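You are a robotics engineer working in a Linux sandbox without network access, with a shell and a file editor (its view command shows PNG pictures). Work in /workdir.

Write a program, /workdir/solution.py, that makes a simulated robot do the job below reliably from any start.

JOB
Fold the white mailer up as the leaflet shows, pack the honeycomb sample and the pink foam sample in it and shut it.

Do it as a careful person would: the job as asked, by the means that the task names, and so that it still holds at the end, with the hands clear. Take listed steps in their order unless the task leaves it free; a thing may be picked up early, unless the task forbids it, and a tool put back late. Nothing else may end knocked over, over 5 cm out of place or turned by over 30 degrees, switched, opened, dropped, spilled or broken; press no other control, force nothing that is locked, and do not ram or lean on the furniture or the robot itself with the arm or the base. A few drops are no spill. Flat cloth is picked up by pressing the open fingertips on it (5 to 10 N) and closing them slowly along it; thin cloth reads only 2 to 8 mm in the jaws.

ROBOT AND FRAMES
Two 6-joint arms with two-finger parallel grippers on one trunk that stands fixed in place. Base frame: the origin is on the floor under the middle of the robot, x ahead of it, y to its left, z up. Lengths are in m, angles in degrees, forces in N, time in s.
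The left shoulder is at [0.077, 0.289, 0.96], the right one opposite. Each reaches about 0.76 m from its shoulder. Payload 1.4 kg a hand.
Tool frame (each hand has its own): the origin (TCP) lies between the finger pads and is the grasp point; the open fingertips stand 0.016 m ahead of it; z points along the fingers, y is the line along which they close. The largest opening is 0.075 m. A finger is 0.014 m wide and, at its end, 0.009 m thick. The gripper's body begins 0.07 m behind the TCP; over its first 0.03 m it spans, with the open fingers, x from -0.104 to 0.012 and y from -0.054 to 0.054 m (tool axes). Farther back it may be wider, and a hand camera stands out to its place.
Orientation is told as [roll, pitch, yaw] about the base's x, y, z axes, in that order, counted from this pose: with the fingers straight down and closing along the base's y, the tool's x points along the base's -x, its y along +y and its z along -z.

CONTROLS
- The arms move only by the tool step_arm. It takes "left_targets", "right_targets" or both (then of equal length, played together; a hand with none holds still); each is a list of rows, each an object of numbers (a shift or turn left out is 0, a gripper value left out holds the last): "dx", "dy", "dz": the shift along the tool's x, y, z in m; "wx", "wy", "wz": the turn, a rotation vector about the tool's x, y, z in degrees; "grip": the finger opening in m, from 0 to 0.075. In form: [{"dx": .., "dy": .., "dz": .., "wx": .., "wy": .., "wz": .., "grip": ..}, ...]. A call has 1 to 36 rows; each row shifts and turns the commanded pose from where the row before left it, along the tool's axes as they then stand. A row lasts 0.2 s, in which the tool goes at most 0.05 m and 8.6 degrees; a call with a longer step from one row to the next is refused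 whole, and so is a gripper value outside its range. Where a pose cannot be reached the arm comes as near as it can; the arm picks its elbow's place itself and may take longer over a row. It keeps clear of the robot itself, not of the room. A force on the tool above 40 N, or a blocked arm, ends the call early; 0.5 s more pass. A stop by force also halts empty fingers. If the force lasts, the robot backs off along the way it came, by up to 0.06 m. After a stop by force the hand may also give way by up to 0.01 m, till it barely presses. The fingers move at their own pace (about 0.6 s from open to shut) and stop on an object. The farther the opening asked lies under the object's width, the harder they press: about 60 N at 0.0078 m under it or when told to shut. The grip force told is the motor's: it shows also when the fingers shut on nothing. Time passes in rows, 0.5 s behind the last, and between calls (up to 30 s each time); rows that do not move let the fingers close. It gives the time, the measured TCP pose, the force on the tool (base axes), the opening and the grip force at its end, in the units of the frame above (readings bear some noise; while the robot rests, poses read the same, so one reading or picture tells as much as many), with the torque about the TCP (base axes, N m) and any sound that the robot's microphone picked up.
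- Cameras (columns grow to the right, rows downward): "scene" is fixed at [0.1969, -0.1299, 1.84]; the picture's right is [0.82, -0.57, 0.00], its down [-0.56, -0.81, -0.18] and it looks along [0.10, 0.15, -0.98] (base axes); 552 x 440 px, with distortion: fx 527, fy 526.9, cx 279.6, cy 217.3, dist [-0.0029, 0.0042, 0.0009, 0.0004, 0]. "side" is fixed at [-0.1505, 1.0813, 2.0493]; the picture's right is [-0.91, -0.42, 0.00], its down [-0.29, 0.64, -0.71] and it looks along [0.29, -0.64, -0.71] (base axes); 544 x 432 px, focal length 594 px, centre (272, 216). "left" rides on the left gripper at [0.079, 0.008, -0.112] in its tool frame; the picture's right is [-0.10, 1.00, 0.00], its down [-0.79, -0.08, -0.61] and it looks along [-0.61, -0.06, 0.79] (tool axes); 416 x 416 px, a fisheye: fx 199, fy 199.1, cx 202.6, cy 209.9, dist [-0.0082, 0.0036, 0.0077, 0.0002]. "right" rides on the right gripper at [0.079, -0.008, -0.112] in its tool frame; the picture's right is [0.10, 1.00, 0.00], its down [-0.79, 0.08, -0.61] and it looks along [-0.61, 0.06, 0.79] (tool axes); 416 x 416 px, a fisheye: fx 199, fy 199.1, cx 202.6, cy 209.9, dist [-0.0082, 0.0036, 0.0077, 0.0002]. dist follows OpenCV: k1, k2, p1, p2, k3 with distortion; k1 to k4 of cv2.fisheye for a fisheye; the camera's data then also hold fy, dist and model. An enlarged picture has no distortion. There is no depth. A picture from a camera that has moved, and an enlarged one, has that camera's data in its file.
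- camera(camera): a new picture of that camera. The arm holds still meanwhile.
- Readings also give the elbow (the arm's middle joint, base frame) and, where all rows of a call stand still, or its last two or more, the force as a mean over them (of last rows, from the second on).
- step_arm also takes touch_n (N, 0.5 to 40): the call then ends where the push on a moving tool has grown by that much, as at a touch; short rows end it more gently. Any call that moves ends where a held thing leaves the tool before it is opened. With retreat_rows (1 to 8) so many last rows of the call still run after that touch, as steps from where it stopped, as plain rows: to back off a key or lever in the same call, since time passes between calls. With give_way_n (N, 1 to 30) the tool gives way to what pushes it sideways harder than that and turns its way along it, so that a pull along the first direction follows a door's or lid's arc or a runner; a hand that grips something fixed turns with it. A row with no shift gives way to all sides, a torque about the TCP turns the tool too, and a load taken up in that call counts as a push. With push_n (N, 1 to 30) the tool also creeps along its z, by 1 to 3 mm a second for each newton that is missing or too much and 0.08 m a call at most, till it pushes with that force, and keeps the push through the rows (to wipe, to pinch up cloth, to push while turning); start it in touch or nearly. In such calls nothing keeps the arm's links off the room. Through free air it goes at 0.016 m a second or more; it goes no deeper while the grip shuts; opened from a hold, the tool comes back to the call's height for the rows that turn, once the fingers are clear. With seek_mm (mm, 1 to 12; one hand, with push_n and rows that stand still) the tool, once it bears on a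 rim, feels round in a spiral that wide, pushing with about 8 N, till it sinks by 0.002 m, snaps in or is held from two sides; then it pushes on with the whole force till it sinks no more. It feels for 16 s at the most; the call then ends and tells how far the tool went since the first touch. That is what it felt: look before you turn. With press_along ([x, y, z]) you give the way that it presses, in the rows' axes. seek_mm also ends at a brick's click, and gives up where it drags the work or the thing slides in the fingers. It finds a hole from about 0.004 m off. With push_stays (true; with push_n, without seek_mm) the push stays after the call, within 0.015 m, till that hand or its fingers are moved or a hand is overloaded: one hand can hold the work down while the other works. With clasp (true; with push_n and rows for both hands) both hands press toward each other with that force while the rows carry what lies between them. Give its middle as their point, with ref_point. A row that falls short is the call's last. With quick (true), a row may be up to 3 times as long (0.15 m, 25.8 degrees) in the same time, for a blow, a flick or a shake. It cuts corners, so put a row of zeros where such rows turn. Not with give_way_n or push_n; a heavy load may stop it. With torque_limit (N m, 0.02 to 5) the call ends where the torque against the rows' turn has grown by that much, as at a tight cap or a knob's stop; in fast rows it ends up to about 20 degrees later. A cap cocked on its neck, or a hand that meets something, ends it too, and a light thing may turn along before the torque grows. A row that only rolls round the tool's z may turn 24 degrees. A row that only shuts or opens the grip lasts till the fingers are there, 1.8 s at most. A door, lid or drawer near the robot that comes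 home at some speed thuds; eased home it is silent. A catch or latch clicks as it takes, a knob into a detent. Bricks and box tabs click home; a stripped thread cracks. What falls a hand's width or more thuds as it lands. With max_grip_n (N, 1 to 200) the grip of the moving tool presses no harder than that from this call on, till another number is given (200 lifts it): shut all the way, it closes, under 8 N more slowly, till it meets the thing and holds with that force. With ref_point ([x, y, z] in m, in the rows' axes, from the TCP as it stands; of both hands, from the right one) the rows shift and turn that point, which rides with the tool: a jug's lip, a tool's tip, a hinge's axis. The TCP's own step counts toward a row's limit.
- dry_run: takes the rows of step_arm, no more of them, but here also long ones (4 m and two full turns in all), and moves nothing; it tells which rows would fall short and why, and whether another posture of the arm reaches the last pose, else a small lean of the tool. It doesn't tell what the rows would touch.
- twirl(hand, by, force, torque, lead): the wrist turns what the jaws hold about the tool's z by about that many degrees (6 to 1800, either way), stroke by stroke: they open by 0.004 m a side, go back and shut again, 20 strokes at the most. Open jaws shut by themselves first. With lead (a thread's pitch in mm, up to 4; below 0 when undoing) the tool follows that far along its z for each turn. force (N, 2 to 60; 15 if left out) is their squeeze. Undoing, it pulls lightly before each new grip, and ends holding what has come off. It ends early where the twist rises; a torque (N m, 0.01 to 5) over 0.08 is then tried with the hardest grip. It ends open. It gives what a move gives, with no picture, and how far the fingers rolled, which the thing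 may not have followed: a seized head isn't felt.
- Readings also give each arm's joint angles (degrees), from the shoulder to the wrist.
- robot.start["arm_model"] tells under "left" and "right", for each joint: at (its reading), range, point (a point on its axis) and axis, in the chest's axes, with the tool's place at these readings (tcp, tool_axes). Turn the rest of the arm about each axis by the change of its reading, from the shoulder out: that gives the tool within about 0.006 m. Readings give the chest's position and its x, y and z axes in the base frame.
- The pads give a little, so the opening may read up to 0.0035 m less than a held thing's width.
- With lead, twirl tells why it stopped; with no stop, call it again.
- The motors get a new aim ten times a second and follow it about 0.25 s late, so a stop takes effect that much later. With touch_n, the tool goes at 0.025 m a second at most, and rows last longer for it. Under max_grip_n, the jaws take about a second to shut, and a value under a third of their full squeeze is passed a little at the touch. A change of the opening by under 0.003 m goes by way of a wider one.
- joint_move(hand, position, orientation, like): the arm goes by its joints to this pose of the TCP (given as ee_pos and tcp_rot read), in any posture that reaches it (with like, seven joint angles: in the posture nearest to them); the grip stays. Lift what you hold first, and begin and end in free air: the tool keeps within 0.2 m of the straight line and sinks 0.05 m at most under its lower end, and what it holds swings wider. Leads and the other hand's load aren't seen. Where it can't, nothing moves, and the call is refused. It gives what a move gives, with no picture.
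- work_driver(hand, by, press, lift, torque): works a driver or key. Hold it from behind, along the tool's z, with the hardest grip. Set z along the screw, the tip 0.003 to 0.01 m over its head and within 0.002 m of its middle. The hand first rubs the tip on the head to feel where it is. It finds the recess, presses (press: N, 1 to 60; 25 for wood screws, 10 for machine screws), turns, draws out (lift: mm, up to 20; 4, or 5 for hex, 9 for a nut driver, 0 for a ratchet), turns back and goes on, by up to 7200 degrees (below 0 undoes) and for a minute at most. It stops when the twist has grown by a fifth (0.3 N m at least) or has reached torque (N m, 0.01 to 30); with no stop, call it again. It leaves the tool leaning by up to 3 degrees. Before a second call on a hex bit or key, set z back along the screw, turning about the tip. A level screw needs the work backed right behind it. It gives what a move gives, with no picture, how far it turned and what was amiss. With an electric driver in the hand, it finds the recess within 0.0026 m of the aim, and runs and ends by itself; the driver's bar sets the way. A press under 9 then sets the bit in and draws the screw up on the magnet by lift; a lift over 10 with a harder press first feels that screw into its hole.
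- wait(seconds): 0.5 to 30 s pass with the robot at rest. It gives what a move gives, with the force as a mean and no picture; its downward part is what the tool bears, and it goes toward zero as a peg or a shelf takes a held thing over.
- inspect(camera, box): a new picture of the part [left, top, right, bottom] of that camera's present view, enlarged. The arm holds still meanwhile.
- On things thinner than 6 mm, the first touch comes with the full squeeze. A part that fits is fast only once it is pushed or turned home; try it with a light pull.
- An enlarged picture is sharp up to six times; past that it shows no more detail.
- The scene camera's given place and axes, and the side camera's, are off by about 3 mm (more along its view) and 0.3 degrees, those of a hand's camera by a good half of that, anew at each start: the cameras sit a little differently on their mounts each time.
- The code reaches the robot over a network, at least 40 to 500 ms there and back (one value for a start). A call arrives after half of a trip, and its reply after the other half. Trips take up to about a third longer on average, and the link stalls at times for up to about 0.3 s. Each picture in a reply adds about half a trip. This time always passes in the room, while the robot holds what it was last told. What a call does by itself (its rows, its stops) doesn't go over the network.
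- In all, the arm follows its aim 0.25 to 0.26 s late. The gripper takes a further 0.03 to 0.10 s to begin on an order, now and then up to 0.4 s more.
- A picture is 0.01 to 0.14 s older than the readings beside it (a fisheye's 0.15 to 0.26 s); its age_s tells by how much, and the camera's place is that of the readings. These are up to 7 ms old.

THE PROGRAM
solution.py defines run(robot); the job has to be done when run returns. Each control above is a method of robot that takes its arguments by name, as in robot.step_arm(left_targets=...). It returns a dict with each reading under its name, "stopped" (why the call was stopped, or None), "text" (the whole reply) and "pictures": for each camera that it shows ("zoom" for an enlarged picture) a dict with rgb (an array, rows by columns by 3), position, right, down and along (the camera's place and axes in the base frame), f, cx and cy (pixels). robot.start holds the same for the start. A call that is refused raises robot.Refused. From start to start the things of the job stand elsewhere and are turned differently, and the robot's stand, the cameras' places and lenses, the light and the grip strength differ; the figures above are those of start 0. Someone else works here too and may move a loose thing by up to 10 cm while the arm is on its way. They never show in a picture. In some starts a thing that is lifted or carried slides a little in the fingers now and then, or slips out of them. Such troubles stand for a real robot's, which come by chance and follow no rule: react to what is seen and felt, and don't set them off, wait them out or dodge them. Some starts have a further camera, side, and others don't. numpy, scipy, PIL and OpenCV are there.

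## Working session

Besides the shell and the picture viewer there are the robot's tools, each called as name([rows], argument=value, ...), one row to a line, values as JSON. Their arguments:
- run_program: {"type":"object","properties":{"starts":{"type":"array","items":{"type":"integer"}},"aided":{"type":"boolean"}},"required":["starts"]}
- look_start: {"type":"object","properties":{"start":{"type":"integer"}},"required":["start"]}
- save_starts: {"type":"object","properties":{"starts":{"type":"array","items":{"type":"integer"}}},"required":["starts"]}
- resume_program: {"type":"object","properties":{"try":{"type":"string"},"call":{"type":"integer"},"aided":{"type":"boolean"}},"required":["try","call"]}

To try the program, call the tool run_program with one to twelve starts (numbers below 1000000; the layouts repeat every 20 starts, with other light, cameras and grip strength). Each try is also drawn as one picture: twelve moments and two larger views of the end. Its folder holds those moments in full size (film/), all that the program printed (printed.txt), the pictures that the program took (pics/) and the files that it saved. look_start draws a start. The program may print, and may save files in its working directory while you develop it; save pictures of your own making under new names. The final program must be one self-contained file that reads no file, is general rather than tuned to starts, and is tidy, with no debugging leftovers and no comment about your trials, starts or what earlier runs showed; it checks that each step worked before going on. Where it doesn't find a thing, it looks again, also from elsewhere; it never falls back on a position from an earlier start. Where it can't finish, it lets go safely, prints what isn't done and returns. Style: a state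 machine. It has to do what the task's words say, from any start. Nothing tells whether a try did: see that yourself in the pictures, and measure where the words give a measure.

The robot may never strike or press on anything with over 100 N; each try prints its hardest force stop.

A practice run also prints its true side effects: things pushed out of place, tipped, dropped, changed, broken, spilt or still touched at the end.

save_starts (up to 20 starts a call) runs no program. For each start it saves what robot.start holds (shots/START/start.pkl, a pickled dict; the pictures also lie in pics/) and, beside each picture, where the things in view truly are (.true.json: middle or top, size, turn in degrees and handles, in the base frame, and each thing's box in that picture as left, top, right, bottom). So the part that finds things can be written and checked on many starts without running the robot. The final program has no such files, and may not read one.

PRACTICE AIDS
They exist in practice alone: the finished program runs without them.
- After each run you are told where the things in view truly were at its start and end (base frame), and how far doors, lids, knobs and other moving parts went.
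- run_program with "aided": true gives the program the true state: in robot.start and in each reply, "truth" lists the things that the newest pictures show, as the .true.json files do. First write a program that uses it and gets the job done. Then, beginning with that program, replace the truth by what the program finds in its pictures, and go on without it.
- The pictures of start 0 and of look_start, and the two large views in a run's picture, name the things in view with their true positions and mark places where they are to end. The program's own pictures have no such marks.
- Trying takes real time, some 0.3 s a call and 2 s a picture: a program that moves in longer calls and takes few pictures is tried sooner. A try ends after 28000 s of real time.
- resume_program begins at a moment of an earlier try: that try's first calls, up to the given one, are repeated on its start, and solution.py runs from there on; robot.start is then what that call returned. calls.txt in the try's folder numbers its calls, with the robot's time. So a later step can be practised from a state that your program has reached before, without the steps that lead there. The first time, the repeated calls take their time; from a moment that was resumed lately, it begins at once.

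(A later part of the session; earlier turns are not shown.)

```bash
cd /workdir && sed -n 1,403p src/e_job.py
```

```text
# ---------------------------------------------------------------- the job

STEPS = {                               # the states in their order, each with the folds that it may change
    'survey': '', 'calibrate rough': '', 'make_room honeycomb': '', 'make_room foam': '', 'place_blank': '',
    'calibrate fine': '', 'lift_back': 'base back', 'tip_blank': 'base back', 'fold_front': 'base front back',
    'fold_back': 'base back',
    'fold_ears left': 'front back left_front_ear left_back_ear',
    'fold_ears right': 'front back right_front_ear right_back_ear',
    'fold_side left': 'back left_outer left_top left_inner',
    'fold_side right': 'right_outer right_top right_inner',
    'pack honeycomb': '', 'check_packed honeycomb': '', 'pack foam': '', 'check_packed foam': '',
    'fold_tuck': 'tuck', 'fold_wing right': 'tuck right_wing', 'fold_wing left': 'tuck left_wing',
    'shut_lid': 'lid tuck'}
NEXT, AGAIN = 'next', 'again'
MOST_VISITS = 7
PLACE_FOR_SIDES = 0.38, 0.19, -85       # x, y and yaw at which both arms reach all that they need to
PLACE_FOR_PACKING = 0.38, 0.10, -85
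PLACE_FOR_CLOSING = 0.375, 0.115, -85
CREASE_TIME = 12                        # s for which a fold is held so that it sets
LOOKOUTS = {'left': [(0.30, 0.42, 0.95), (0.30, 0.24, 0.98), (0.33, 0.10, 0.98)],
            'right': [(0.27, -0.17, 0.95), (0.33, -0.13, 0.99), (0.24, -0.23, 0.98)]}
SIGHTING_POSES = {                      # u, v, z, spin, to_u, to_v
    'left': [(-180, 60, 120, -40, -10, -10), (-50, 130, 50, -80, 20, 10), (-10, -10, 80, 60, 0, 30),
             (-190, -10, 120, 90, 50, 0), (-170, 10, 80, 70, 40, 30), (-30, -50, 120, 40, -10, 30),
             (-20, 130, 120, -70, -10, 10), (-80, 150, 80, -80, 60, 30)],
    'right': [(220, -30, 120, -10, -10, -10), (180, 70, 50, -10, -60, 30), (150, 130, 50, 50, -30, 30),
              (100, -50, 120, 90, 10, 20), (180, -40, 120, 90, -60, 10), (80, 10, 60, 30, 10, 30),
              (60, -20, 80, -50, -20, 30), (170, 30, 50, -60, -40, -10)]}
OPEN_BOX = {name: 88 for name in PANELS if not name.endswith(('base', 'lid', 'tuck', 'wing'))}
STACK = {'honeycomb': 2.8, 'foam': 20.8}    # height of each sample's underside in the mailer
CLOSING = [(0, 61, 0, 0.02), (3, 75, 0.06, 0.06), (7, 90, 0.14, 0.1), (12, 100, 0.28, 0.13), (19, 106, 0.32, 0.16),
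           (26, 111, 0.2, 0.17), (33, 116, 0.14, 0.18), (41, 120, 0.12, 0.18), (48, 122, 0.12, 0.18),
           (54, 122, 0.13, 0.17), (60, 121, 0.15, 0.16), (65, 118, 0.2, 0.15),
           (70, 114, 0.2, 0.14)]        # angles of the lid and the tuck, and the moments that they need


def steps_from(state):
    return list(STEPS)[list(STEPS).index(state):]


def closing_stations(lid, tuck):
    """A lid that is part of the way down is kept there till its tuck is folded under."""
    if lid < 15:
        return CLOSING
    under = min(lid, 48), 122, 0.05, 0.18
    return [*np.linspace((lid, tuck, 0, 0.02), under, 7), *(station for station in CLOSING if station[0] > under[0])]


def near(pose, place, mm, degrees):
    return norm(pose[:2] - place[:2]) < mm / 1000 and abs(pose[2] - place[2]) < degrees


def sample_rim(pose, margin=0):
    half_u, half_v = SAMPLE_HALF + margin
    return Frame(pose).point(rim_of(oblong(-half_u, half_u, -half_v, half_v), 12)[0])


def blank_covers(place, points, margin):
    spots = Frame(place).local(points)[..., :2]
    return np.any([((spots > np.min(panel.outline, 0) - margin) & (spots < np.max(panel.outline, 0) + margin)).all(-1)
                   for panel in PANELS.values()], 0)


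def brushes(mailer, path):
    """Whether the hand would touch the standing parts of a mailer along a path."""
    rims = Shape(mailer).points
    rims = rims[rims[:, 2] > TABLE + 0.03]
    for a, b in zip(path, path[1:]):
        for k in np.linspace(0, 1, 9):
            spots = (rims - a.p - k * (b.p - a.p)) @ a.R @ rot(k * rotvec(a.R.T @ b.R))
            if any(((spots > low) & (spots < high)).all(1).any() for low, high in HAND_BULK):
                return True
    return False


def table_grid(xs, ys):
    return np.array([[(x, y, TABLE) for y in ys] for x in xs])


class Hands:
    """The moves that the states share."""

    def __init__(self, robot):
        self.rig = Rig(robot)
        self.arms, self.move = self.rig.arms, self.rig.move
        self.eyes = Eyes(self.rig)
        self.box = Mailer(PLACE_FOR_SIDES)
        self.folds = self.box.folds
        self.views, self.tries, self.expected = [], 0, {}
        self.table_end = self.place_for_walls = self.place_for_packing = self.place_for_closing = None

    def look(self, **expected):
        """Measures the mailer anew; the folds that were worked on are given with the angles expected."""
        self.expected = expected | self.expected
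        self.rig.wait(0.5)
        self.eyes.measure(self.box, self.expected)
        self.expected = {}

    def home(self, *hands):
        spots = {hand: self.box.way((SIDE[hand] * 230, -10, 130), lean(0, -SIDE[hand] * 25, 5)) for hand in hands}
        self.rig.move_both({hand: [spot, spot.opened(0)] for hand, spot in spots.items()}, **BRISK)

    def press(self, hand, spot, force):
        self.move(hand, spot.raised(55), spot.raised(6), **BRISK)
        self.move(hand, spot.pressing(3), spot.pushing(self.box.R @ force), step=8)

    def unpress(self, hand, spot):
        self.move(hand, spot.pressing(3), spot.raised(2), spot.raised(30), **BRISK)

    def hold_flap(self):
        spot = self.box.way((146, 5, 6), lean(0, -35, 0), 0)
        self.press('right', spot, (0, 0, -14))
        return spot

    def fingertip(self, hand, p):
        """The shut fingers at a point, leaning as far as the reach demands."""
        direction, distance = self.arms[hand].bearing(p)
        return way(p, turn(z=direction) @ turn(y=-interp(distance, [0.3, 0.58, 0.68], [0, 35, 52])) @ FINGERS_DOWN, 0)

    def drag(self, place):
        """Slides the blank with a fingertip on each side flap."""
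        def finger(hand, pose):
            return self.fingertip(hand, Frame(pose).point((SIDE[hand] * 135, interp(self.box.pose[0], [0.25, 0.4], [40, 10]), 4)))
        way_left = 1.15 * (place - self.box.pose)       # the card slips a little under the fingers
        count = int(max(norm(way_left[:2]) / 0.008, abs(way_left[2]) / 3)) + 1
        stations = [{hand: finger(hand, self.box.pose + way_left * k / count) for hand in HANDS} for k in range(count + 2)]
        self.rig.move_both({hand: [w.raised(66), w.raised(11)] for hand, w in stations[0].items()}, **BRISK)
        self.rig.move_both({hand: [w.raised(2), w.pressing(9)] for hand, w in stations[0].items()}, step=8)
        self.rig.move_both({hand: [a[hand].pushing(4.5 * unit(b[hand].p - a[hand].p) - 9 * UP)
                                   for a, b in zip(stations, stations[1:])] for hand in HANDS})
        ends = {hand: way(self.arms[hand].tip()[0], w.R) for hand, w in stations[count].items()}
        self.rig.move_both({hand: [w.pressing(7), w.raised(4), w.raised(50)] for hand, w in ends.items()})
        self.box.place(place)
        self.home(*HANDS)
        self.look()

    def meet_edge(self, hand, spot, along, force):
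        """Sets the shut fingers down at a spot beside a cut edge and slides them against it."""
        arm, start = self.arms[hand], spot.moved(-along * (0.005 if self.tries < 2 else 0.011))
        down = 4 * UP * (spot.p[2] < TABLE + 0.001)
        self.move(hand, start.raised(50), start.raised(16), **BRISK)
        self.move(hand, start.raised(5), step=3)
        self.rig.settle(hand, 1)
        self.move(hand, start.raised(-1), start.raised(-1).pushing(-down), step=4)
        for _ in range(5):
            before = arm.tip()[0]
            self.move(hand, way(before + 0.002 * along, spot.R).pushing(force * along - 0.875 * down), step=2)
            if (arm.tip()[0] - before) @ along < 0.001:
                if (spot.p - arm.tip()[0]) @ along < 0.001:
                    break
                force += 1.5
        return arm.tip()[0]

    def lift_by_edge(self, hand, panel, point, hinge, folds_at, axes_at, angles, forces):
        """Swings a flat panel up by friction: the fingers press its cut edge toward the hinge and go along the arc.
        The forces are for meeting the edge, for holding on to it and for lifting."""
        box, (meet, hold, lift) = self.box, forces

        def edge(angle):
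            return on(panel, folds_at(angle), *point, -0.5)

        def at(angle, share=1):
            force = hold * unit(hinge - edge(angle)) + inward(panel, folds_at(angle)) * interp(angle, [0, 14], [0, lift])
            return box.way(edge(angle) + offset, axes_at(angle), 0, force * share)
        first, last = angles
        along = unit((hinge - edge(first)) * [1, 1, 0])
        spot = edge(first) - 7 * along - UP * min(edge(first)[2], 10)
        offset = box.local(self.meet_edge(hand, box.way(spot, axes_at(first), 0), box.R @ along, meet)) - edge(first)
        self.move(hand, *(at(a) for a in np.r_[first:first + 18:3, first + 18:last:5, last]))
        self.move(hand, *(at(a, interp(a, [45, 80], [0, 0.8])) for a in range(last - 10, 34, -10)))
        return at(40, 0)

    def front_grip(self, hand, angle=90, grip=0):
        u, R = (55, lean(90, -30, 0)) if hand == 'right' else (-50, lean(-90, 28, 0))
        return self.box.way(on('front', {'front': angle}, u, -82), turn(x=90 - angle) @ R, grip)

    def pinch_front(self, hand, angle, gap):
        around = self.front_grip(hand, min(self.folds['front'], 90), gap)
        self.move(hand, around.backed(70), **BRISK)
        self.rig.settle(hand, 3)
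        self.move(hand, around, step=12)
        self.move(hand, around.opened(12), self.front_grip(hand, angle), step=2, rest=3)
        if not 0.5 < self.arms[hand].opening < 6:
            raise Trouble('the front wall is not in the jaws')

    def hold_front(self, hand, place, angle=90, gap=45):
        """Pinches the front wall, carries the mailer to a place and holds it down."""
        self.pinch_front(hand, angle, gap)
        if not near(self.box.pose, place, 12, 4):
            self.box.place(place)
            self.move(hand, self.front_grip(hand, angle).pressing(1), step=10, swing=3)
            self.rig.settle(hand)
        self.move(hand, self.front_grip(hand, angle).pressing(9))
        self.folds['front'] = angle
        self.home(OTHER[hand])
        self.look()

    def let_go(self, hand, gap, back):
        """Eases off, opens the jaws and draws them back from what they held."""
        arm = self.arms[hand]
        held = way(*arm.tip(arm.wanted))
        self.move(hand, held, held.opened(gap), rest=3)
        self.move(hand, held.backed(back))
        self.home(hand)

    def bring_to(self, place, mm=25, degrees=6):
        if not near(self.box.pose, place, mm, degrees):
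            hand = 'left' if self.box.pose[1] > 0.1 else 'right'
            self.hold_front(hand, place, gap=32)
            self.let_go(hand, 30, 70)
            self.look()

    def riding(self, hand):
        """A function that moves the mailer's model along with the hand that holds it."""
        (p0, R0), pose = self.arms[hand].tip(), self.box.pose

        def ride():
            p, R = self.arms[hand].tip()
            spin = np.degrees(rotvec(R @ R0.T)[2])
            self.box.place([*(p[:2] + turn(z=spin)[:2, :2] @ (pose[:2] - p0[:2])), pose[2] + spin])
        return ride

    def hold_for_side(self, holder):
        """Holds the mailer down by the lid or by the finished side wall."""
        def lid_grip(angle, grip=0):
            return self.box.way(on('lid', {'back': angle}, 70, 155), turn(x=0.7 * (angle - 90)) @ lean(90, -70, 0), grip)
        if holder == 'right':
            around = lid_grip(self.folds['back'] + self.folds['lid'] / 2, 55)
            self.move(holder, around.backed(110), **BRISK)
            self.move(holder, around, step=15)
            self.move(holder, around.opened(10), around.opened(0), rest=3)
            self.move(holder, around.opened(0).pressing(3), lid_grip(90).pressing(4), step=5)
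            self.move(holder, lid_grip(90).pressing(9))
        else:
            self.move(holder, self.side_grip(holder, 30, 40).backed(70), **BRISK)
            self.move(holder, self.side_grip(holder, 30, 40), step=12)
            self.move(holder, self.side_grip(holder, 30, 0), rest=4)
            self.move(holder, self.side_grip(holder, 30).pressing(8))
        if not 0.5 < self.arms[holder].opening < 14:
            raise Trouble('the mailer is not in the jaws')
        self.look(back=88)

    def lift_side_flap(self, hand):
        """Breaks the side flap's crease, so that it stays up at a slant."""
        box, s = self.box, SIDE[hand]
        outer, top, inner = (f'{hand}_{part}' for part in ('outer', 'top', 'inner'))
        for attempt in range(4):
            if self.folds[outer] > 45 or on(inner, self.folds, s * 222, 0)[2] > 58:
                return
            if attempt == 3:
                raise Trouble('the side flap does not stay up')
            bent, first = dict(self.folds), max(self.folds[outer], 0)
            end = self.lift_by_edge(
                hand, inner, (s * 222, -22), np.array([s * 98.4, -22, 0]),
                lambda a: {outer: a} | {name: bent[name] + interp(a - first, [0, 14], [0, 6]) for name in (top, inner)},
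                lambda a: lean(0, 0, interp(a, [10, 70], [0, 22])), (first, 85), (4, 3, 1.3))
            self.move(hand, end._replace(R=box.R @ lean(0, 0, 22)).moved(box.R @ [s * 0.03, 0, 0]))
            self.look(**{outer: 40, top: 3, inner: 0})

    def roll_inner_wall(self, hand):
        """Stands the side flap up and, with the jaws astride it, rolls its inner wall over the ears."""
        s, box = SIDE[hand], self.box
        mirror = np.array([-s, 1, 1])

        def axes(slant):
            return turn(y=s * slant) @ lean(0, 0, 28)

        def at(roll):
            slant, top = interp(roll, [0, 60, 120], [40, 30, 0]), min(90, roll * 0.85)
            back = np.array([-cosd(roll), 0, sind(roll)])
            touch = (np.array([-98.4 + 6.8 * sind(top), -10, 60.2 + 6.8 * cosd(top)])
                     + 20 * np.array([sind(roll), 0, cosd(roll)]) + back * interp(roll, [0, 50], [6, 1.4]))
            force = -unit(back + UP * interp(roll, [0, 60, 120], [0, 0.3, 1])) * interp(roll, [0, 20, 100], [2, 4, 4.5])
            return box.way((touch - 21 * np.array([cosd(slant), 0, sind(slant)])) * mirror, axes(slant), 42, force * mirror)
        if self.folds[f'{hand}_top'] + self.folds[f'{hand}_inner'] < 70:
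            first, way_in = 0, ((235, 45, 35, 0), (195, 50, 35, 0), (160, 70, 40, 0), (130, 88, 45, 0), (114, 92, 45, 0))
        else:       # the flap has been rolled before, and hangs over the ears
            first, way_in = 110, ((200, 80, 45, 64), (142, 53, 45, 64), (119, 59, 45, 60), (82, 55, 25, 48))
        self.move(hand, *(box.way((s * u, -10, z), axes(slant), grip) for u, z, slant, grip in way_in))
        self.move(hand, *(at(roll) for roll in range(first, 121, 10)), step=5)
        self.rig.wait(8)

    def side_grip(self, hand, z, grip=None, push=0, u=95):
        return self.box.way((SIDE[hand] * u, -12 + interp(z, [20, 48], [0, 2]), z), lean(0, 0, 28), grip,
                            (0, 0.3 * push, -push))

    def latch(self, hand, gaps):
        """Squeezes the rolled wall flat, then strokes it down with a light grip till its tab clicks into the slot."""
        self.move(hand, self.side_grip(hand, 24))
        self.move(hand, self.side_grip(hand, 24, 4), rest=6)
        for gap in gaps:
            self.move(hand, self.side_grip(hand, 24, 15), rest=3)
            self.move(hand, self.side_grip(hand, 24, gap), rest=4)
            for z, push in ((22, 5), (20, 9), (18, 12), (15, 14)):
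                if not self.rig.clicks:
                    self.move(hand, self.side_grip(hand, z, None, push), step=2)
            self.move(hand, self.side_grip(hand, 19, None, 3))
            if self.rig.clicks:
                break
        self.move(hand, self.side_grip(hand, 20, 22), rest=3)
        self.move(hand, self.side_grip(hand, 24))

    def find_sample(self, name):
        """Looks for a sample on the table, from one place after another."""
        for lookout in LOOKOUTS['right']:
            self.move('right', way(lookout, FINGERS_DOWN, 75), rest=5, **BRISK)
            self.views = [self.eyes.hand('right'), self.eyes.overhead()]
            pose, score = max((search(sample_probes(view, name, 0), (0.42, 0, 0), (0.27, 0.47, 89), (0.015, 0.015, 15))
                               for view in self.views), key=lambda found: found[1])
            if score > 0.42 and self.table_seen(sample_rim(pose, 20)).mean() > 0.35:
                return pose
        return None

    def table_seen(self, points):
        return np.max([view.read(view.maps['table'], view.project(points)) for view in self.views], 0) > 0.5

    @staticmethod
    def sample_grip(pose, floor, grasp):
        """In the mailer, the hand leans a little away from the lid."""
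        spin, slant = grasp
        away = 9 if floor else 0
        return Frame(pose + [0, 0, spin]).way((0, 0, floor + 5 + away / 3), turn(x=away) @ lean(90, -slant, 0))

    def over_mailer(self, goal, slant):
        return self.sample_grip(np.r_[Frame(goal).point((0, -14, 0))[:2], goal[2]], 88, (0, slant))

    def route(self, pose, goal, floor, grasp):
        """Where the hand takes a sample up, turns it, comes over its goal and sets it down."""
        take, put = self.sample_grip(pose, 0, grasp), self.sample_grip(goal, floor, (0, grasp[1]))
        beside = Frame(goal).point((190, -45, 0)) if floor else (take.p + put.p) / 2
        between = self.sample_grip(np.r_[beside[:2], self.arms['right'].bearing(beside)[0] - 180], 0, (0, grasp[1]))
        if floor:
            return take, between.raised(95), self.over_mailer(goal, grasp[1]), put
        return take, between.raised(35), put.raised(35), put

    def choose_grasp(self, pose, goal, floor):
        """A spin and slant with which the right hand can carry a sample, over the table and clear of the mailer."""
        mailer = Mailer([*Frame(goal).point((0, -5, 0))[:2], goal[2]], OPEN_BOX) if floor else self.box
        for slant in (30, 20, 10, 40, 0, -10, -20):
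            for spin in (0, 180):
                take, between, above, put = self.route(pose, goal, floor, (spin, slant))
                bulk = np.vstack([end.p + HAND_TIPS @ end.R.T for end in (take, put)])
                path = [way(LOOKOUTS['right'][0], FINGERS_DOWN), take.raised(110), take, take.raised(35), between]
                if (((bulk[:, 0] < 0.3) | (bulk[:, 1] > self.table_end + 0.02)).all()
                        and self.arms['right'].reaches([take.raised(80), take, put.raised(70), put])
                        and not brushes(mailer, path if floor else path + [above, put])):
                    return spin, slant
        return None

    def carry(self, name, pose, goal, floor):
        """Takes a sample to a goal, unless it turns out to have been moved or slips out of the jaws."""
        arm, grasp = self.arms['right'], self.choose_grasp(pose, goal, floor)
        self.move('right', self.sample_grip(pose, 0, grasp).opened(75).raised(110), **BRISK)
        self.move('right', self.sample_grip(pose, 0, grasp).raised(45), rest=5)
        view = self.eyes.hand('right')
        probes = sample_probes(view, name, 0, glare=view.read(view.clipped, view.project(sample_rim(pose, -10))).mean() > 0.4)
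        seen, score = search(probes, pose, (0.03, 0.03, 20), (0.006, 0.006, 6))
        if score < 0.35 or not near(seen, pose, 20, 15):
            self.move('right', self.sample_grip(pose, 0, grasp).raised(110), **BRISK)
            return False
        take, between, above, put = self.route(seen, goal, floor, grasp)
        self.move('right', take.raised(25))
        self.rig.settle('right')
        self.move('right', take, step=6)
        self.rig.settle('right')
        self.rig.grip('right', 0, 15)
        for target in (take.raised(35), between, above, put):
            if 46 < arm.opening < 60:
                self.move('right', target, step=6 if target is put else 15)
                self.rig.settle('right', 2)
        self.rig.grip('right', 63)
        end = way(*arm.tip(arm.wanted))
        self.move('right', above if norm(end.p - put.p) < 0.001 else end.raised(35), step=10, rest=5)
        return True

    def slide(self, first, shift):
        """Slides a sample with a fingertip on it."""
        drag = 3 * unit(shift) - 5 * UP
        self.move('right', first.raised(90), **BRISK)
        self.press('right', first, (0, 0, -5))
        self.move('right', first.pushing(drag), first.moved(shift).pushing(drag), step=8)
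        end = way(*self.arms['right'].tip())
        self.move('right', end.pressing(3), end.raised(2), end.raised(90))

    def set_aside(self, name, pose, suits):
        """Moves a sample to the nearest free part of the table that suits."""
        if not self.choose_grasp(pose, np.array([0.38, -0.2, -150]), 0):
            top = Frame(pose).point((0, 0, SAMPLE_HEIGHT[name] + 2))
            self.slide(self.fingertip('right', top), 0.07 * unit(np.r_[[0.42, -0.2] - pose[:2], 0]))
            return
        goals = [np.array([x, y, yaw]) for x in np.arange(0.3, 0.53, 0.02) for y in np.arange(-0.34, -0.05, 0.02)
                 for yaw in (-180, -150, -120, -90)]
        for goal in sorted(goals, key=lambda goal: norm(goal[:2] - pose[:2])):
            room = np.vstack([sample_rim(goal, margin) for margin in (-15, 10, 35)])
            free = self.table_seen(room) | (np.abs(Frame(pose).local(room)[:, :2]) < SAMPLE_HALF + 18).all(1)
            if free.all() and norm(goal[:2] - pose[:2]) > 0.03 and suits(goal) and self.choose_grasp(pose, goal, 0):
                self.carry(name, pose, goal, 0)
                return
        raise Trouble(f'there is no free place for the {name} sample')


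class Job(Hands):
    """Each state either finds its step done, or works on it, looks, and asks to be entered again."""
```

```bash
cd /workdir && sed -n 403,730p src/e_job.py
```

```text
    """Each state either finds its step done, or works on it, looks, and asks to be entered again."""

    def __init__(self, robot):
        super().__init__(robot)
        self.visits = Counter()

    def survey(self):
        """Clears the view and finds the flat blank."""
        self.rig.restart()
        p, R = self.arms['right'].tip()
        self.move('right', way([min(p[0], 0.23) if p[1] < -0.25 else p[0], p[1], max(p[2], 0.95)], R), **BRISK)
        self.move('right', way([0.23, -0.17, 0.95], FINGERS_DOWN), **BRISK)
        for lookout in LOOKOUTS['left']:
            self.move('left', way(lookout, FINGERS_DOWN), rest=5, **BRISK)
            self.views = [self.eyes.overhead(), self.eyes.hand('left'), self.eyes.hand('right')]
            for view in self.views:
                pose, score = search(mailer_probes([view], self.box), (0.38, 0.15, -90), (0.2, 0.3, 64), (0.02, 0.02, 8))
                if score > 0.5:
                    self.box.place(pose)
                    self.choose_place()
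                    return NEXT
        return AGAIN

    def choose_place(self):
        """The blank must lie with its base on the table, its lid short of what stands behind, and within reach."""
        self.views, xs = self.views[:1], np.arange(0.1, 0.7, 0.004)
        edge = xs[self.table_seen(table_grid(xs, np.arange(-0.3, 0.6, 0.01))).mean(1) > 0.08].min(initial=0.3)
        lane = table_grid(xs, np.arange(0.12, 0.3, 0.01))
        free = self.table_seen(lane) | blank_covers(self.box.pose, lane, 10)
        depth = xs[(xs > 0.53) & (free.mean(1) < 0.8)].min(initial=0.7)
        self.place_for_walls = np.array([np.clip(depth - 0.29, max(edge + 0.06, 0.29), 0.35), 0.18, -81])

    def calibrate(self, kind):
        """Shows the blank to each hand's camera from several poses."""
        count, clearance = (4, 20) if kind == 'rough' else (8, 0)
        stage, sightings = Frame(self.place_for_walls), []
        park = {hand: [stage.way((s * 250, -10, 150), lean(0, -s * 20, 5), 0)] for hand, s in SIDE.items()}
        self.rig.move_both(park, **BRISK)
        for hand in HANDS:
            for pose in SIGHTING_POSES[hand][:count]:
                self.move(hand, stage.way(pose[:3], lean(*pose[3:])).raised(clearance), rest=5, **BRISK)
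                sightings.append(self.eyes.sight(hand, self.box))
            self.move(hand, *park[hand], **BRISK)
        sightings = [sighting for sighting in sightings if sighting]
        if len(sightings) < 2 * count - 2 or not self.eyes.calibrate(self.box, sightings):
            return 'survey'
        self.eyes.align_scene(self.box)
        return NEXT

    def make_room(self, name):
        """Sets a sample aside if the blank or the hands need its place, or if it could not be packed from there."""
        def well_placed(pose, margin=10):
            rim = sample_rim(pose, margin)
            on_the_way = np.linspace(self.box.pose, self.place_for_walls, 5)
            return (not any(blank_covers(place, rim, 30).any() for place in (self.place_for_walls, PLACE_FOR_SIDES))
                    and not any(blank_covers(place, rim, 3).any() for place in on_the_way)
                    and self.choose_grasp(pose, self.place_for_packing, STACK[name]))
        pose = self.find_sample(name)
        if pose is None:
            return AGAIN
        ys = np.arange(-0.6, -0.1, 0.01)
        self.table_end = ys[self.table_seen(table_grid(np.arange(0.33, 0.55, 0.02), ys)).mean(0) > 0.4].min(initial=-0.2)
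        room = np.clip(self.table_end + 0.31, 0, 0.045)     # for the right forearm, if the table ends near
        self.place_for_packing = np.add(PLACE_FOR_PACKING, [0, room / 2, 0])
        self.place_for_closing = np.add(PLACE_FOR_CLOSING, [0, room, 0])
        if well_placed(pose, 0):
            return NEXT
        self.set_aside(name, pose, well_placed)
        return AGAIN

    def place_blank(self):
        if near(self.box.pose, self.place_for_walls, 9 if self.tries < 4 else 16, 3):
            return NEXT
        self.drag(self.place_for_walls)
        return AGAIN

    def lift_back(self):
        """Breaks the back crease, so that the lid stays up at a slant."""
        if self.folds['back'] > 33:
            return NEXT
        if not near(self.box.pose, self.place_for_walls, 25, 6):
            self.drag(self.place_for_walls)
        hold = self.box.way((30, 5, 6), lean(70, -30, 28), 0)
        self.press('right', hold, (-2, 3, -14))
        self.look()
        first = max(self.folds['back'], 0)
        for reach in (0, 3, 6, 8):      # the fingers lean outward, so that the elbow stays bent
            over = self.box.way(on('left_wing', {'back': first}, -112, 208) + 30 * UP, lean(0, 0, reach), 0)
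            if self.arms['left'].solve(over.p, over.R)[0][2] > np.radians(50):
                break
        self.move('left', over.raised(25), **BRISK)
        self.move('left', over, step=8, rest=6)
        self.box.place(self.box.pose - self.eyes.misplacement('left', self.box))
        end = self.lift_by_edge(
            'left', 'left_wing', (-107, 197.6), np.array([-30, 51, 0]),
            lambda a: {'back': a, 'lid': interp(a - first, [0, 16, 100], [0, 11, 10]),
                       'left_wing': interp(a - first, [0, 12], [0, 3])},
            lambda a: lean(0, 0, interp(a, [0, 30, 70], [reach, 5, 0])), (first, 90), (6, 6, 2.2))
        self.move('left', end.moved(self.box.R @ [0, 0.012, 0.015]), self.box.way((-150, 130, 170), lean()),
                  self.box.way((-190, 60, 170), lean()))
        self.unpress('right', hold)
        self.move('right', self.box.way((150, -20, 110), lean(45, -30, 10)), **BRISK)
        self.home(*HANDS)
        self.look(back=42, base=0)
        return AGAIN

    def tip_blank(self):
        """Presses a back ear down, so that the blank rocks on to its lid and the front wall stands in the air."""
        box, back = self.box, self.folds['back']
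        if self.folds['base'] + self.folds['front'] > 30:
            return NEXT
        self.move('left', box.way((-150, 60, 110), lean()), **BRISK)
        self.move('left', *(box.way(on('left_back_ear', {'back': a}, -125, 92, 5), lean())
                            for a in (back + 20, back, back - 10, back - 20, 5)), step=10)
        self.move('left', box.way((-125, 92, 170), lean()), box.way((-200, 70, 170), lean(0, 15, 0)))
        self.home('left')
        self.look(base=back, back=back)
        return AGAIN

    def fold_front(self):
        """Pinches the front wall, stands the base on the table again and folds the wall far over."""
        box, tilt, angle = self.box, self.folds['base'], self.folds['base'] + self.folds['front']
        if self.folds['front'] > 72:
            return NEXT
        if angle < 30:
            return 'tip_blank'
        slant = interp(box.pose[0], [0.29, 0.35], [20, 32])

        def at(tilt, angle, grip=0, push=0, moment=0):
            crease = on('base', {'base': tilt}, 40, -51.5)
            tip = on('front', {'base': tilt, 'front': angle - tilt}, 40, -85.5)
            return box.way(tip, turn(x=90 - max(angle, 65)) @ lean(-90, slant), grip, -push * UP,
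                           np.cross(crease - tip, -push * UP) / 1000 - [moment, 0, 0])
        around, pinched, low = at(tilt, angle, 60), max(angle, 65), max(tilt - 6, 0)
        around = around.moved(box.R @ turn(x=90 - pinched) @ [0, -0.005, 0])
        self.move('left', box.way((-170, -40, 190), lean(-30, 20, 10)), around.backed(75), **BRISK)
        self.move('left', around, step=10)
        self.move('left', at(max(tilt - 2, 0), (angle + pinched) / 2, 20), at(low, pinched, push=2), step=4, rest=3)
        if not 0.5 < self.arms['left'].opening < 6:
            raise Trouble('the front wall is not in the jaws')
        for share, step in ((0.25, 10), (0.5, 10), (0.75, 3), (1, 3)):
            self.move('left', at(low * (1 - share), pinched + (90 - pinched) * share, push=3, moment=0.25), step=step)
        self.move('left', *(at(0, a, push=interp(a, [125, 147], [4, 9]), moment=interp(a, [125, 147], [0.25, 0.45]))
                            for a in (*range(95, 146, 5), 147)))
        self.rig.wait(CREASE_TIME)
        self.move('left', *(at(0, a, push=2) for a in range(145, 84, -5)))
        hold = self.hold_flap()
        self.let_go('left', 30, 60)
        self.unpress('right', hold)
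        self.home('right')
        self.look(base=0, front=85, back=32)
        return AGAIN

    def fold_back(self):
        """Pushes the lid from behind till the back wall is folded far over."""
        box, first = self.box, self.folds['back']
        if first > 70:
            return NEXT
        hold = self.hold_flap()
        self.look(base=0)

        def at(angle, gap=0):
            folds = {'back': angle, 'lid': interp(angle, [first, 95], [0, 12]), 'tuck': interp(angle, [first, 95], [0, 4])}
            touch = on('tuck', folds, 20, interp(angle, [70, 105], [264.5, 245]), -HALF_CARD)
            beside = 0, interp(angle, [30, 70, 100, 140], [3, 7, 7, 3]) + gap, interp(angle, [70, 90, 110, 140], [-16, -6, 0, 1])
            return box.way(touch + beside, lean(interp(angle, [50, 90], [45, 0]), 0, interp(angle, [50, 90], [20, 0])), 0,
                           inward('tuck', folds) * interp(angle, [first, 95], [0, 1.6]))
        behind = at(first, 27)._replace(R=box.R @ lean(45, 0, 26))
        self.move('left', box.way((-170, 100, 230), lean(0, 10, 10)), box.way((-20, 170, 240), lean(0, 0, 15)),
                  behind.raised(50), **BRISK)
        self.move('left', behind, step=12)
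        self.move('left', *(at(a) for a in np.r_[first:136:5, 138]))
        self.rig.wait(CREASE_TIME)
        self.move('left', *(at(a, (130 - a) / 3).pushing((0, 0, 0)) for a in range(130, 69, -10)))
        self.move('left', box.way((20, 135, 215), lean(0, 0, 20)), box.way((-190, 125, 190), lean(0, 10, 15)), **BRISK)
        self.unpress('right', hold)
        self.home(*HANDS)
        self.look(back=81)
        return AGAIN

    def fold_ears(self, hand):
        """Folds this side's ears in with a fingertip, while the other hand holds the front wall."""
        box, s = self.box, SIDE[hand]
        walls = [wall for wall in ('back', 'front') if self.folds[f'{hand}_{wall}_ear'] < 58]
        if not walls:
            return NEXT
        self.hold_front(OTHER[hand], PLACE_FOR_SIDES)
        for wall in walls:
            ear, end, R = f'{hand}_{wall}_ear', 1 if wall == 'back' else -1, lean(-s * 60, -s * 30, 20)

            def at(angle, gap=0):
                folds = {ear: angle, 'front': 90,
                         'back': interp(angle, [0, 15, 60, 100, 140], [self.folds['back'], 92, 90, 84, 80])}
                way_in = inward(ear, folds)
                tip = (on(ear, folds, s * 129, end * 65.5) - way_in * (9 + gap)) * [1, 1, 0] + 14 * UP
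                axes = R if wall == 'back' else lean(-s * 60, -s * 30, interp(angle, [60, 130], [20, 3]))
                return box.way(tip, axes, 0, way_in * [1, 1, 0] * interp(angle, [0, 12], [0, 1.8]) * (gap == 0))
            first = max(self.folds[ear], 0)
            self.move(hand, box.way((s * 190, end * 72, 50), R, 0), box.way((s * 160, end * 72, 16), R), at(first, 10), **BRISK)
            self.move(hand, *(at(a) for a in np.r_[first:135:10, 140]), step=10)
            self.rig.wait(CREASE_TIME)
            self.move(hand, *(at(a, (140 - a) / 10) for a in range(130, 69, -10)), box.way((s * 150, end * 25, 30), R))
        self.home(hand)
        self.let_go(OTHER[hand], 40, 70)
        self.look(**{f'{hand}_{wall}_ear': 82 for wall in walls}, front=85, back=self.folds['back'])
        return AGAIN

    def fold_side(self, hand):
        """Lifts a side flap, rolls it over the ears and latches it, while the other hand holds the mailer."""
        holder, (outer, top, inner) = OTHER[hand], (f'{hand}_{part}' for part in ('outer', 'top', 'inner'))
        if self.box.stands(hand) and (self.rig.clicks or self.tries > 5):
            return NEXT
        self.bring_to(PLACE_FOR_SIDES)
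        self.hold_for_side(holder)
        release = (50, 110) if holder == 'right' else (40, 70)
        if self.box.stands(hand):
            self.move(hand, self.side_grip(hand, 40, 34).backed(70), **BRISK)
        else:
            self.rig.clicks = 0
            self.lift_side_flap(hand)
            self.roll_inner_wall(hand)
        self.move(hand, self.side_grip(hand, 40, 34, 2, 91), self.side_grip(hand, 24, 34, 2, 91), step=4)
        self.latch(hand, (8.1, 8.7, 7.5))
        if not self.rig.clicks:     # a front wall that leans out holds the tab up with its ear
            self.move(hand, self.side_grip(hand, 24, 8.6), rest=5)
            self.let_go(holder, *release)
            self.pinch_front(holder, 89, 40)
            self.move(holder, self.front_grip(holder, 89).pressing(9))
            self.latch(hand, (8.4, 7.7, 9))
            release = 40, 70
        self.let_go(hand, 40, 70)
        self.let_go(holder, *release)
        self.folds.update({f'{hand}_front_ear': 88, f'{hand}_back_ear': 88})
        self.look(**{outer: 90, top: 82, inner: 98}, back=87)
        return AGAIN

    def packed_pose(self):
        return np.array([*self.box.point((0, 5, 0))[:2], self.box.pose[2]])

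    def pack(self, name):
        """Lays a sample into the mailer."""
        self.bring_to(self.place_for_packing, 12, 4)
        pose = self.find_sample(name)
        if pose is None:
            return NEXT
        if not self.choose_grasp(pose, self.packed_pose(), STACK[name]):
            self.set_aside(name, pose, lambda goal: self.choose_grasp(goal, self.packed_pose(), STACK[name]))
            return AGAIN
        return NEXT if self.carry(name, pose, self.packed_pose(), STACK[name]) else AGAIN

    def check_packed(self, name):
        """Looks into the mailer: the sample must lie clear of where the wings and the tuck will go."""
        goal, before = self.packed_pose(), self.box.pose
        above = self.over_mailer(goal, 30).opened(63)
        beside = self.box.way((170, -40, 110), lean(70, -30, 5))
        if norm(self.arms['right'].tip()[0] - above.p) > 0.1:
            self.move('right', beside, **BRISK)
        self.move('right', above, rest=5)
        probes = sample_probes(self.eyes.hand('right'), name, STACK[name])
        pose, score = search(probes, goal, (0.036, 0.06, 42), (0.006, 0.006, 6))
        u, v, _ = self.box.local(sample_rim(pose)).T
        if score > 0.3 and (np.abs(u).max() > 80 or v.min() < -41) and self.tries < 5:
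            top = self.sample_grip(np.r_[pose[:2], goal[2]], STACK[name] + SAMPLE_HEIGHT[name] - 6, (0, 20))
            self.slide(top.opened(0), np.r_[(goal - pose)[:2], 0])
            return AGAIN
        self.move('right', beside, **BRISK)
        self.home('right')
        self.look()
        if not near(self.box.pose, before, 12, 5):
            return AGAIN
        return NEXT if score > 0.3 else f'pack {name}'

    def fold_tuck(self):
        """Twists the tuck over with the open jaws astride it."""
        box = self.box
        if self.folds['tuck'] > (46 if self.tries < 3 else 35):
            return NEXT
        self.hold_front('left', self.place_for_closing, 85, 32)
        first, back = max(self.folds['tuck'], 0), self.folds['back']

        def at(angle, grip=None, moment=0):
            R = turn(x=back - 90 + angle) @ lean(90, -interp(angle, [0, 60], [72, 86]), 0) @ turn(z=139)
            tip = on('tuck', {'back': back, 'tuck': angle}, 64, 209.9 + interp(angle, [0, 110], [29, 32]))
            return box.way(tip + 2.5 * R[:, 0], R, grip, (0, 10 * moment, 0), (moment, 0, 0))
        self.move('right', at(first, 48).backed(80), at(first).backed(50), **BRISK)
        self.rig.settle('right', 3)
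        self.move('right', at(first), step=15)
        self.move('right', at(first, 22), rest=3)
        self.move('right', *(at(a, moment=interp(a, [0, 15, 40, 110], [0, 0.22, 0.14, 0.2])) for a in np.r_[first + 5:116:5]),
                  swing=4)
        self.rig.wait(CREASE_TIME)
        self.move('right', *(at(a) for a in range(115, 66, -6)))
        self.let_go('right', 40, 60)
        self.let_go('left', 30, 70)
        self.look(tuck=60)
        return AGAIN

    def fold_wing(self, hand):
        """Sweeps a wing round with one finger and clamps it flat against the lid, so that it stays upright."""
        box, s, wing = self.box, SIDE[hand], f'{hand}_wing'
        if self.folds[wing] > (86 if self.tries < 4 else 80):
            return NEXT
        self.hold_front(OTHER[hand], self.place_for_closing, 90, 32)
        ride, upright = self.riding(OTHER[hand]), turn(x=self.folds['back'] - 90)

        def at(out, ahead, grip, force=(0, 0), spin=0):
            ride()
            R = upright @ turn(z=-s * spin) @ lean(90, 55 if hand == 'left' else -78, 0)
            tip = on('lid', self.folds, s * (87.2 + out), 163, ahead) + R[:, 1] * np.sign(R[1, 1]) * (grip / 2 + 4.5)
            return box.way(tip, R, grip, upright @ [s * force[0], -force[1], 0])
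        sweep = {0: (35, -10, 64, (0, 0.5), 4), 14: (35, 2, 64, (0, 2), 4), 30: (35, 13, 64, (0, 2.5), 4),
                 48: (32, 23, 64, (-0.5, 2.2), 4), 65: (24, 31, 64, (-1, 1.2), 3), 85: (12, 35, 64, (-1.5, 0.5), 2),
                 100: (0, 35, 64, (-2, 0)), 115: (-12, 32, 64, (-2, -0.7)), 125: (-18, 28, 42, (-2, -0.5)),
                 145: (-28, 24, 36, (-1.5, 0))}
        self.move(hand, at(75, 0, 64), at(75, -35, 64, spin=4), at(35, -35, 64, spin=4), **BRISK)
        self.rig.settle(hand)
        self.rig.follow(hand, lambda angle: at(*sweep[angle]), sweep, 6, 4)
        self.move(hand, at(-28, 13, 14, (-1, 0)), step=3)
        self.rig.wait(CREASE_TIME)
        self.move(hand, *(at(out, 28, 32) for out in (-26, -6, 14, 40)), step=4)
        self.move(hand, at(70, 28, 32), **BRISK)
        self.home(hand)
        self.let_go(OTHER[hand], 30, 70)
        self.look(**{wing: 93}, tuck=self.folds['tuck'])
        return AGAIN

    def shut_lid(self):
        """With a finger behind the mailer as a stop, steers the tuck in behind the front wall and presses the lid home."""
```

```bash
cd /workdir && for f in src/[a-e]_*.py; do awk -v f=$f 'length>120{print f":"NR": "length": "$0}' $f; done; python -m pyflakes --version 2>/dev/null; python -m pycodestyle --version 2>/dev/null; cat rep.py
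```

```text
src/b_see.py:149: 124:         self.view, self.index, self.points, self.brown = view, index[pick], points[pick], np.arange(len(pick)) >= step.sum()
src/b_see.py:153: 122:         self.normals *= np.sign(((view.project(self.points + margin[pick]) - self.pixels) * self.normals).sum(1))[:, None]
src/b_see.py:229: 121:         scores = np.array([sum(view.read(image, view.project(origins[:, None] + points @ turn(z=yaw).T / 1000)) @ weights
src/b_see.py:256: 122:     """The angles at which a fold may be found. A side flap's three folds go together, and it stands only if rolled in."""
src/c_arm.py:78: 122:         """Readings for a TCP pose, and the miss. At a joint's limit the tool leans, so that the tips keep their place."""
src/d_eyes.py:30: 124:             picture = self.rig.call('inspect', camera='scene', box=corners.ravel().astype(int).tolist())['pictures']['zoom']
src/e_job.py:123: 130:             return self.fingertip(hand, Frame(pose).point((SIDE[hand] * 135, interp(self.box.pose[0], [0.25, 0.4], [40, 10]), 4)))
src/e_job.py:126: 123:         stations = [{hand: finger(hand, self.box.pose + way_left * k / count) for hand in HANDS} for k in range(count + 2)]
src/e_job.py:163: 121:             force = hold * unit(hinge - edge(angle)) + inward(panel, folds_at(angle)) * interp(angle, [0, 14], [0, lift])
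src/e_job.py:226: 121:             return self.box.way(on('lid', {'back': angle}, 70, 155), turn(x=0.7 * (angle - 90)) @ lean(90, -70, 0), grip)
src/e_job.py:274: 124:             return box.way((touch - 21 * np.array([cosd(slant), 0, sind(slant)])) * mirror, axes(slant), 42, force * mirror)
src/e_job.py:276: 121:             first, way_in = 0, ((235, 45, 35, 0), (195, 50, 35, 0), (160, 70, 40, 0), (130, 88, 45, 0), (114, 92, 45, 0))
src/e_job.py:356: 126:         probes = sample_probes(view, name, 0, glare=view.read(view.clipped, view.project(sample_rim(pose, -10))).mean() > 0.4)
src/e_job.py:419: 121:                 pose, score = search(mailer_probes([view], self.box), (0.38, 0.15, -90), (0.2, 0.3, 64), (0.02, 0.02, 8))
src/e_job.py:464: 121:         self.table_end = ys[self.table_seen(table_grid(np.arange(0.33, 0.55, 0.02), ys)).mean(0) > 0.4].min(initial=-0.2)
src/e_job.py:565: 123:             folds = {'back': angle, 'lid': interp(angle, [first, 95], [0, 12]), 'tuck': interp(angle, [first, 95], [0, 4])}
src/e_job.py:567: 129:             beside = 0, interp(angle, [30, 70, 100, 140], [3, 7, 7, 3]) + gap, interp(angle, [70, 90, 110, 140], [-16, -6, 0, 1])
src/e_job.py:568: 122:             return box.way(touch + beside, lean(interp(angle, [50, 90], [45, 0]), 0, interp(angle, [50, 90], [20, 0])), 0,
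src/e_job.py:601: 128:             self.move(hand, box.way((s * 190, end * 72, 50), R, 0), box.way((s * 160, end * 72, 16), R), at(first, 10), **BRISK)
src/e_job.py:691: 126:         self.move('right', *(at(a, moment=interp(a, [0, 15, 40, 110], [0, 0.22, 0.14, 0.2])) for a in np.r_[first + 5:116:5]),
src/e_job.py:730: 123:         """With a finger behind the mailer as a stop, steers the tuck in behind the front wall and presses the lid home."""
src/e_job.py:745: 121:             levers = [(on('tuck', folds | {name: folds[name] + 1}, 52, 238.9, -HALF_CARD) - touch)[1:] / np.radians(1000)
src/e_job.py:810: 121:                 self.rig.move_both({hand: [way(*arm.tip(arm.wanted)).raised(height)] for hand, arm in self.arms.items()})
class F:
    def __init__(s,f): s.f=f; s.s=open(f).read()
    def __call__(s,a,b):
        assert s.s.count(a)==1,(s.s.count(a),a); s.s=s.s.replace(a,b); open(s.f,'w').write(s.s)
    def span(s,a,b,new):
        assert s.s.count(a)==1,(s.s.count(a),a); i=s.s.index(a); j=s.s.index(b,i) if b else len(s.s); s.s=s.s[:i]+new+s.s[j:]; open(s.f,'w').write(s.s)
A,B,C,D,E,Z=[F('/workdir/src/'+n+'.py') for n in('a_base','b_see','c_arm','d_eyes','e_job','z_dev')]
```

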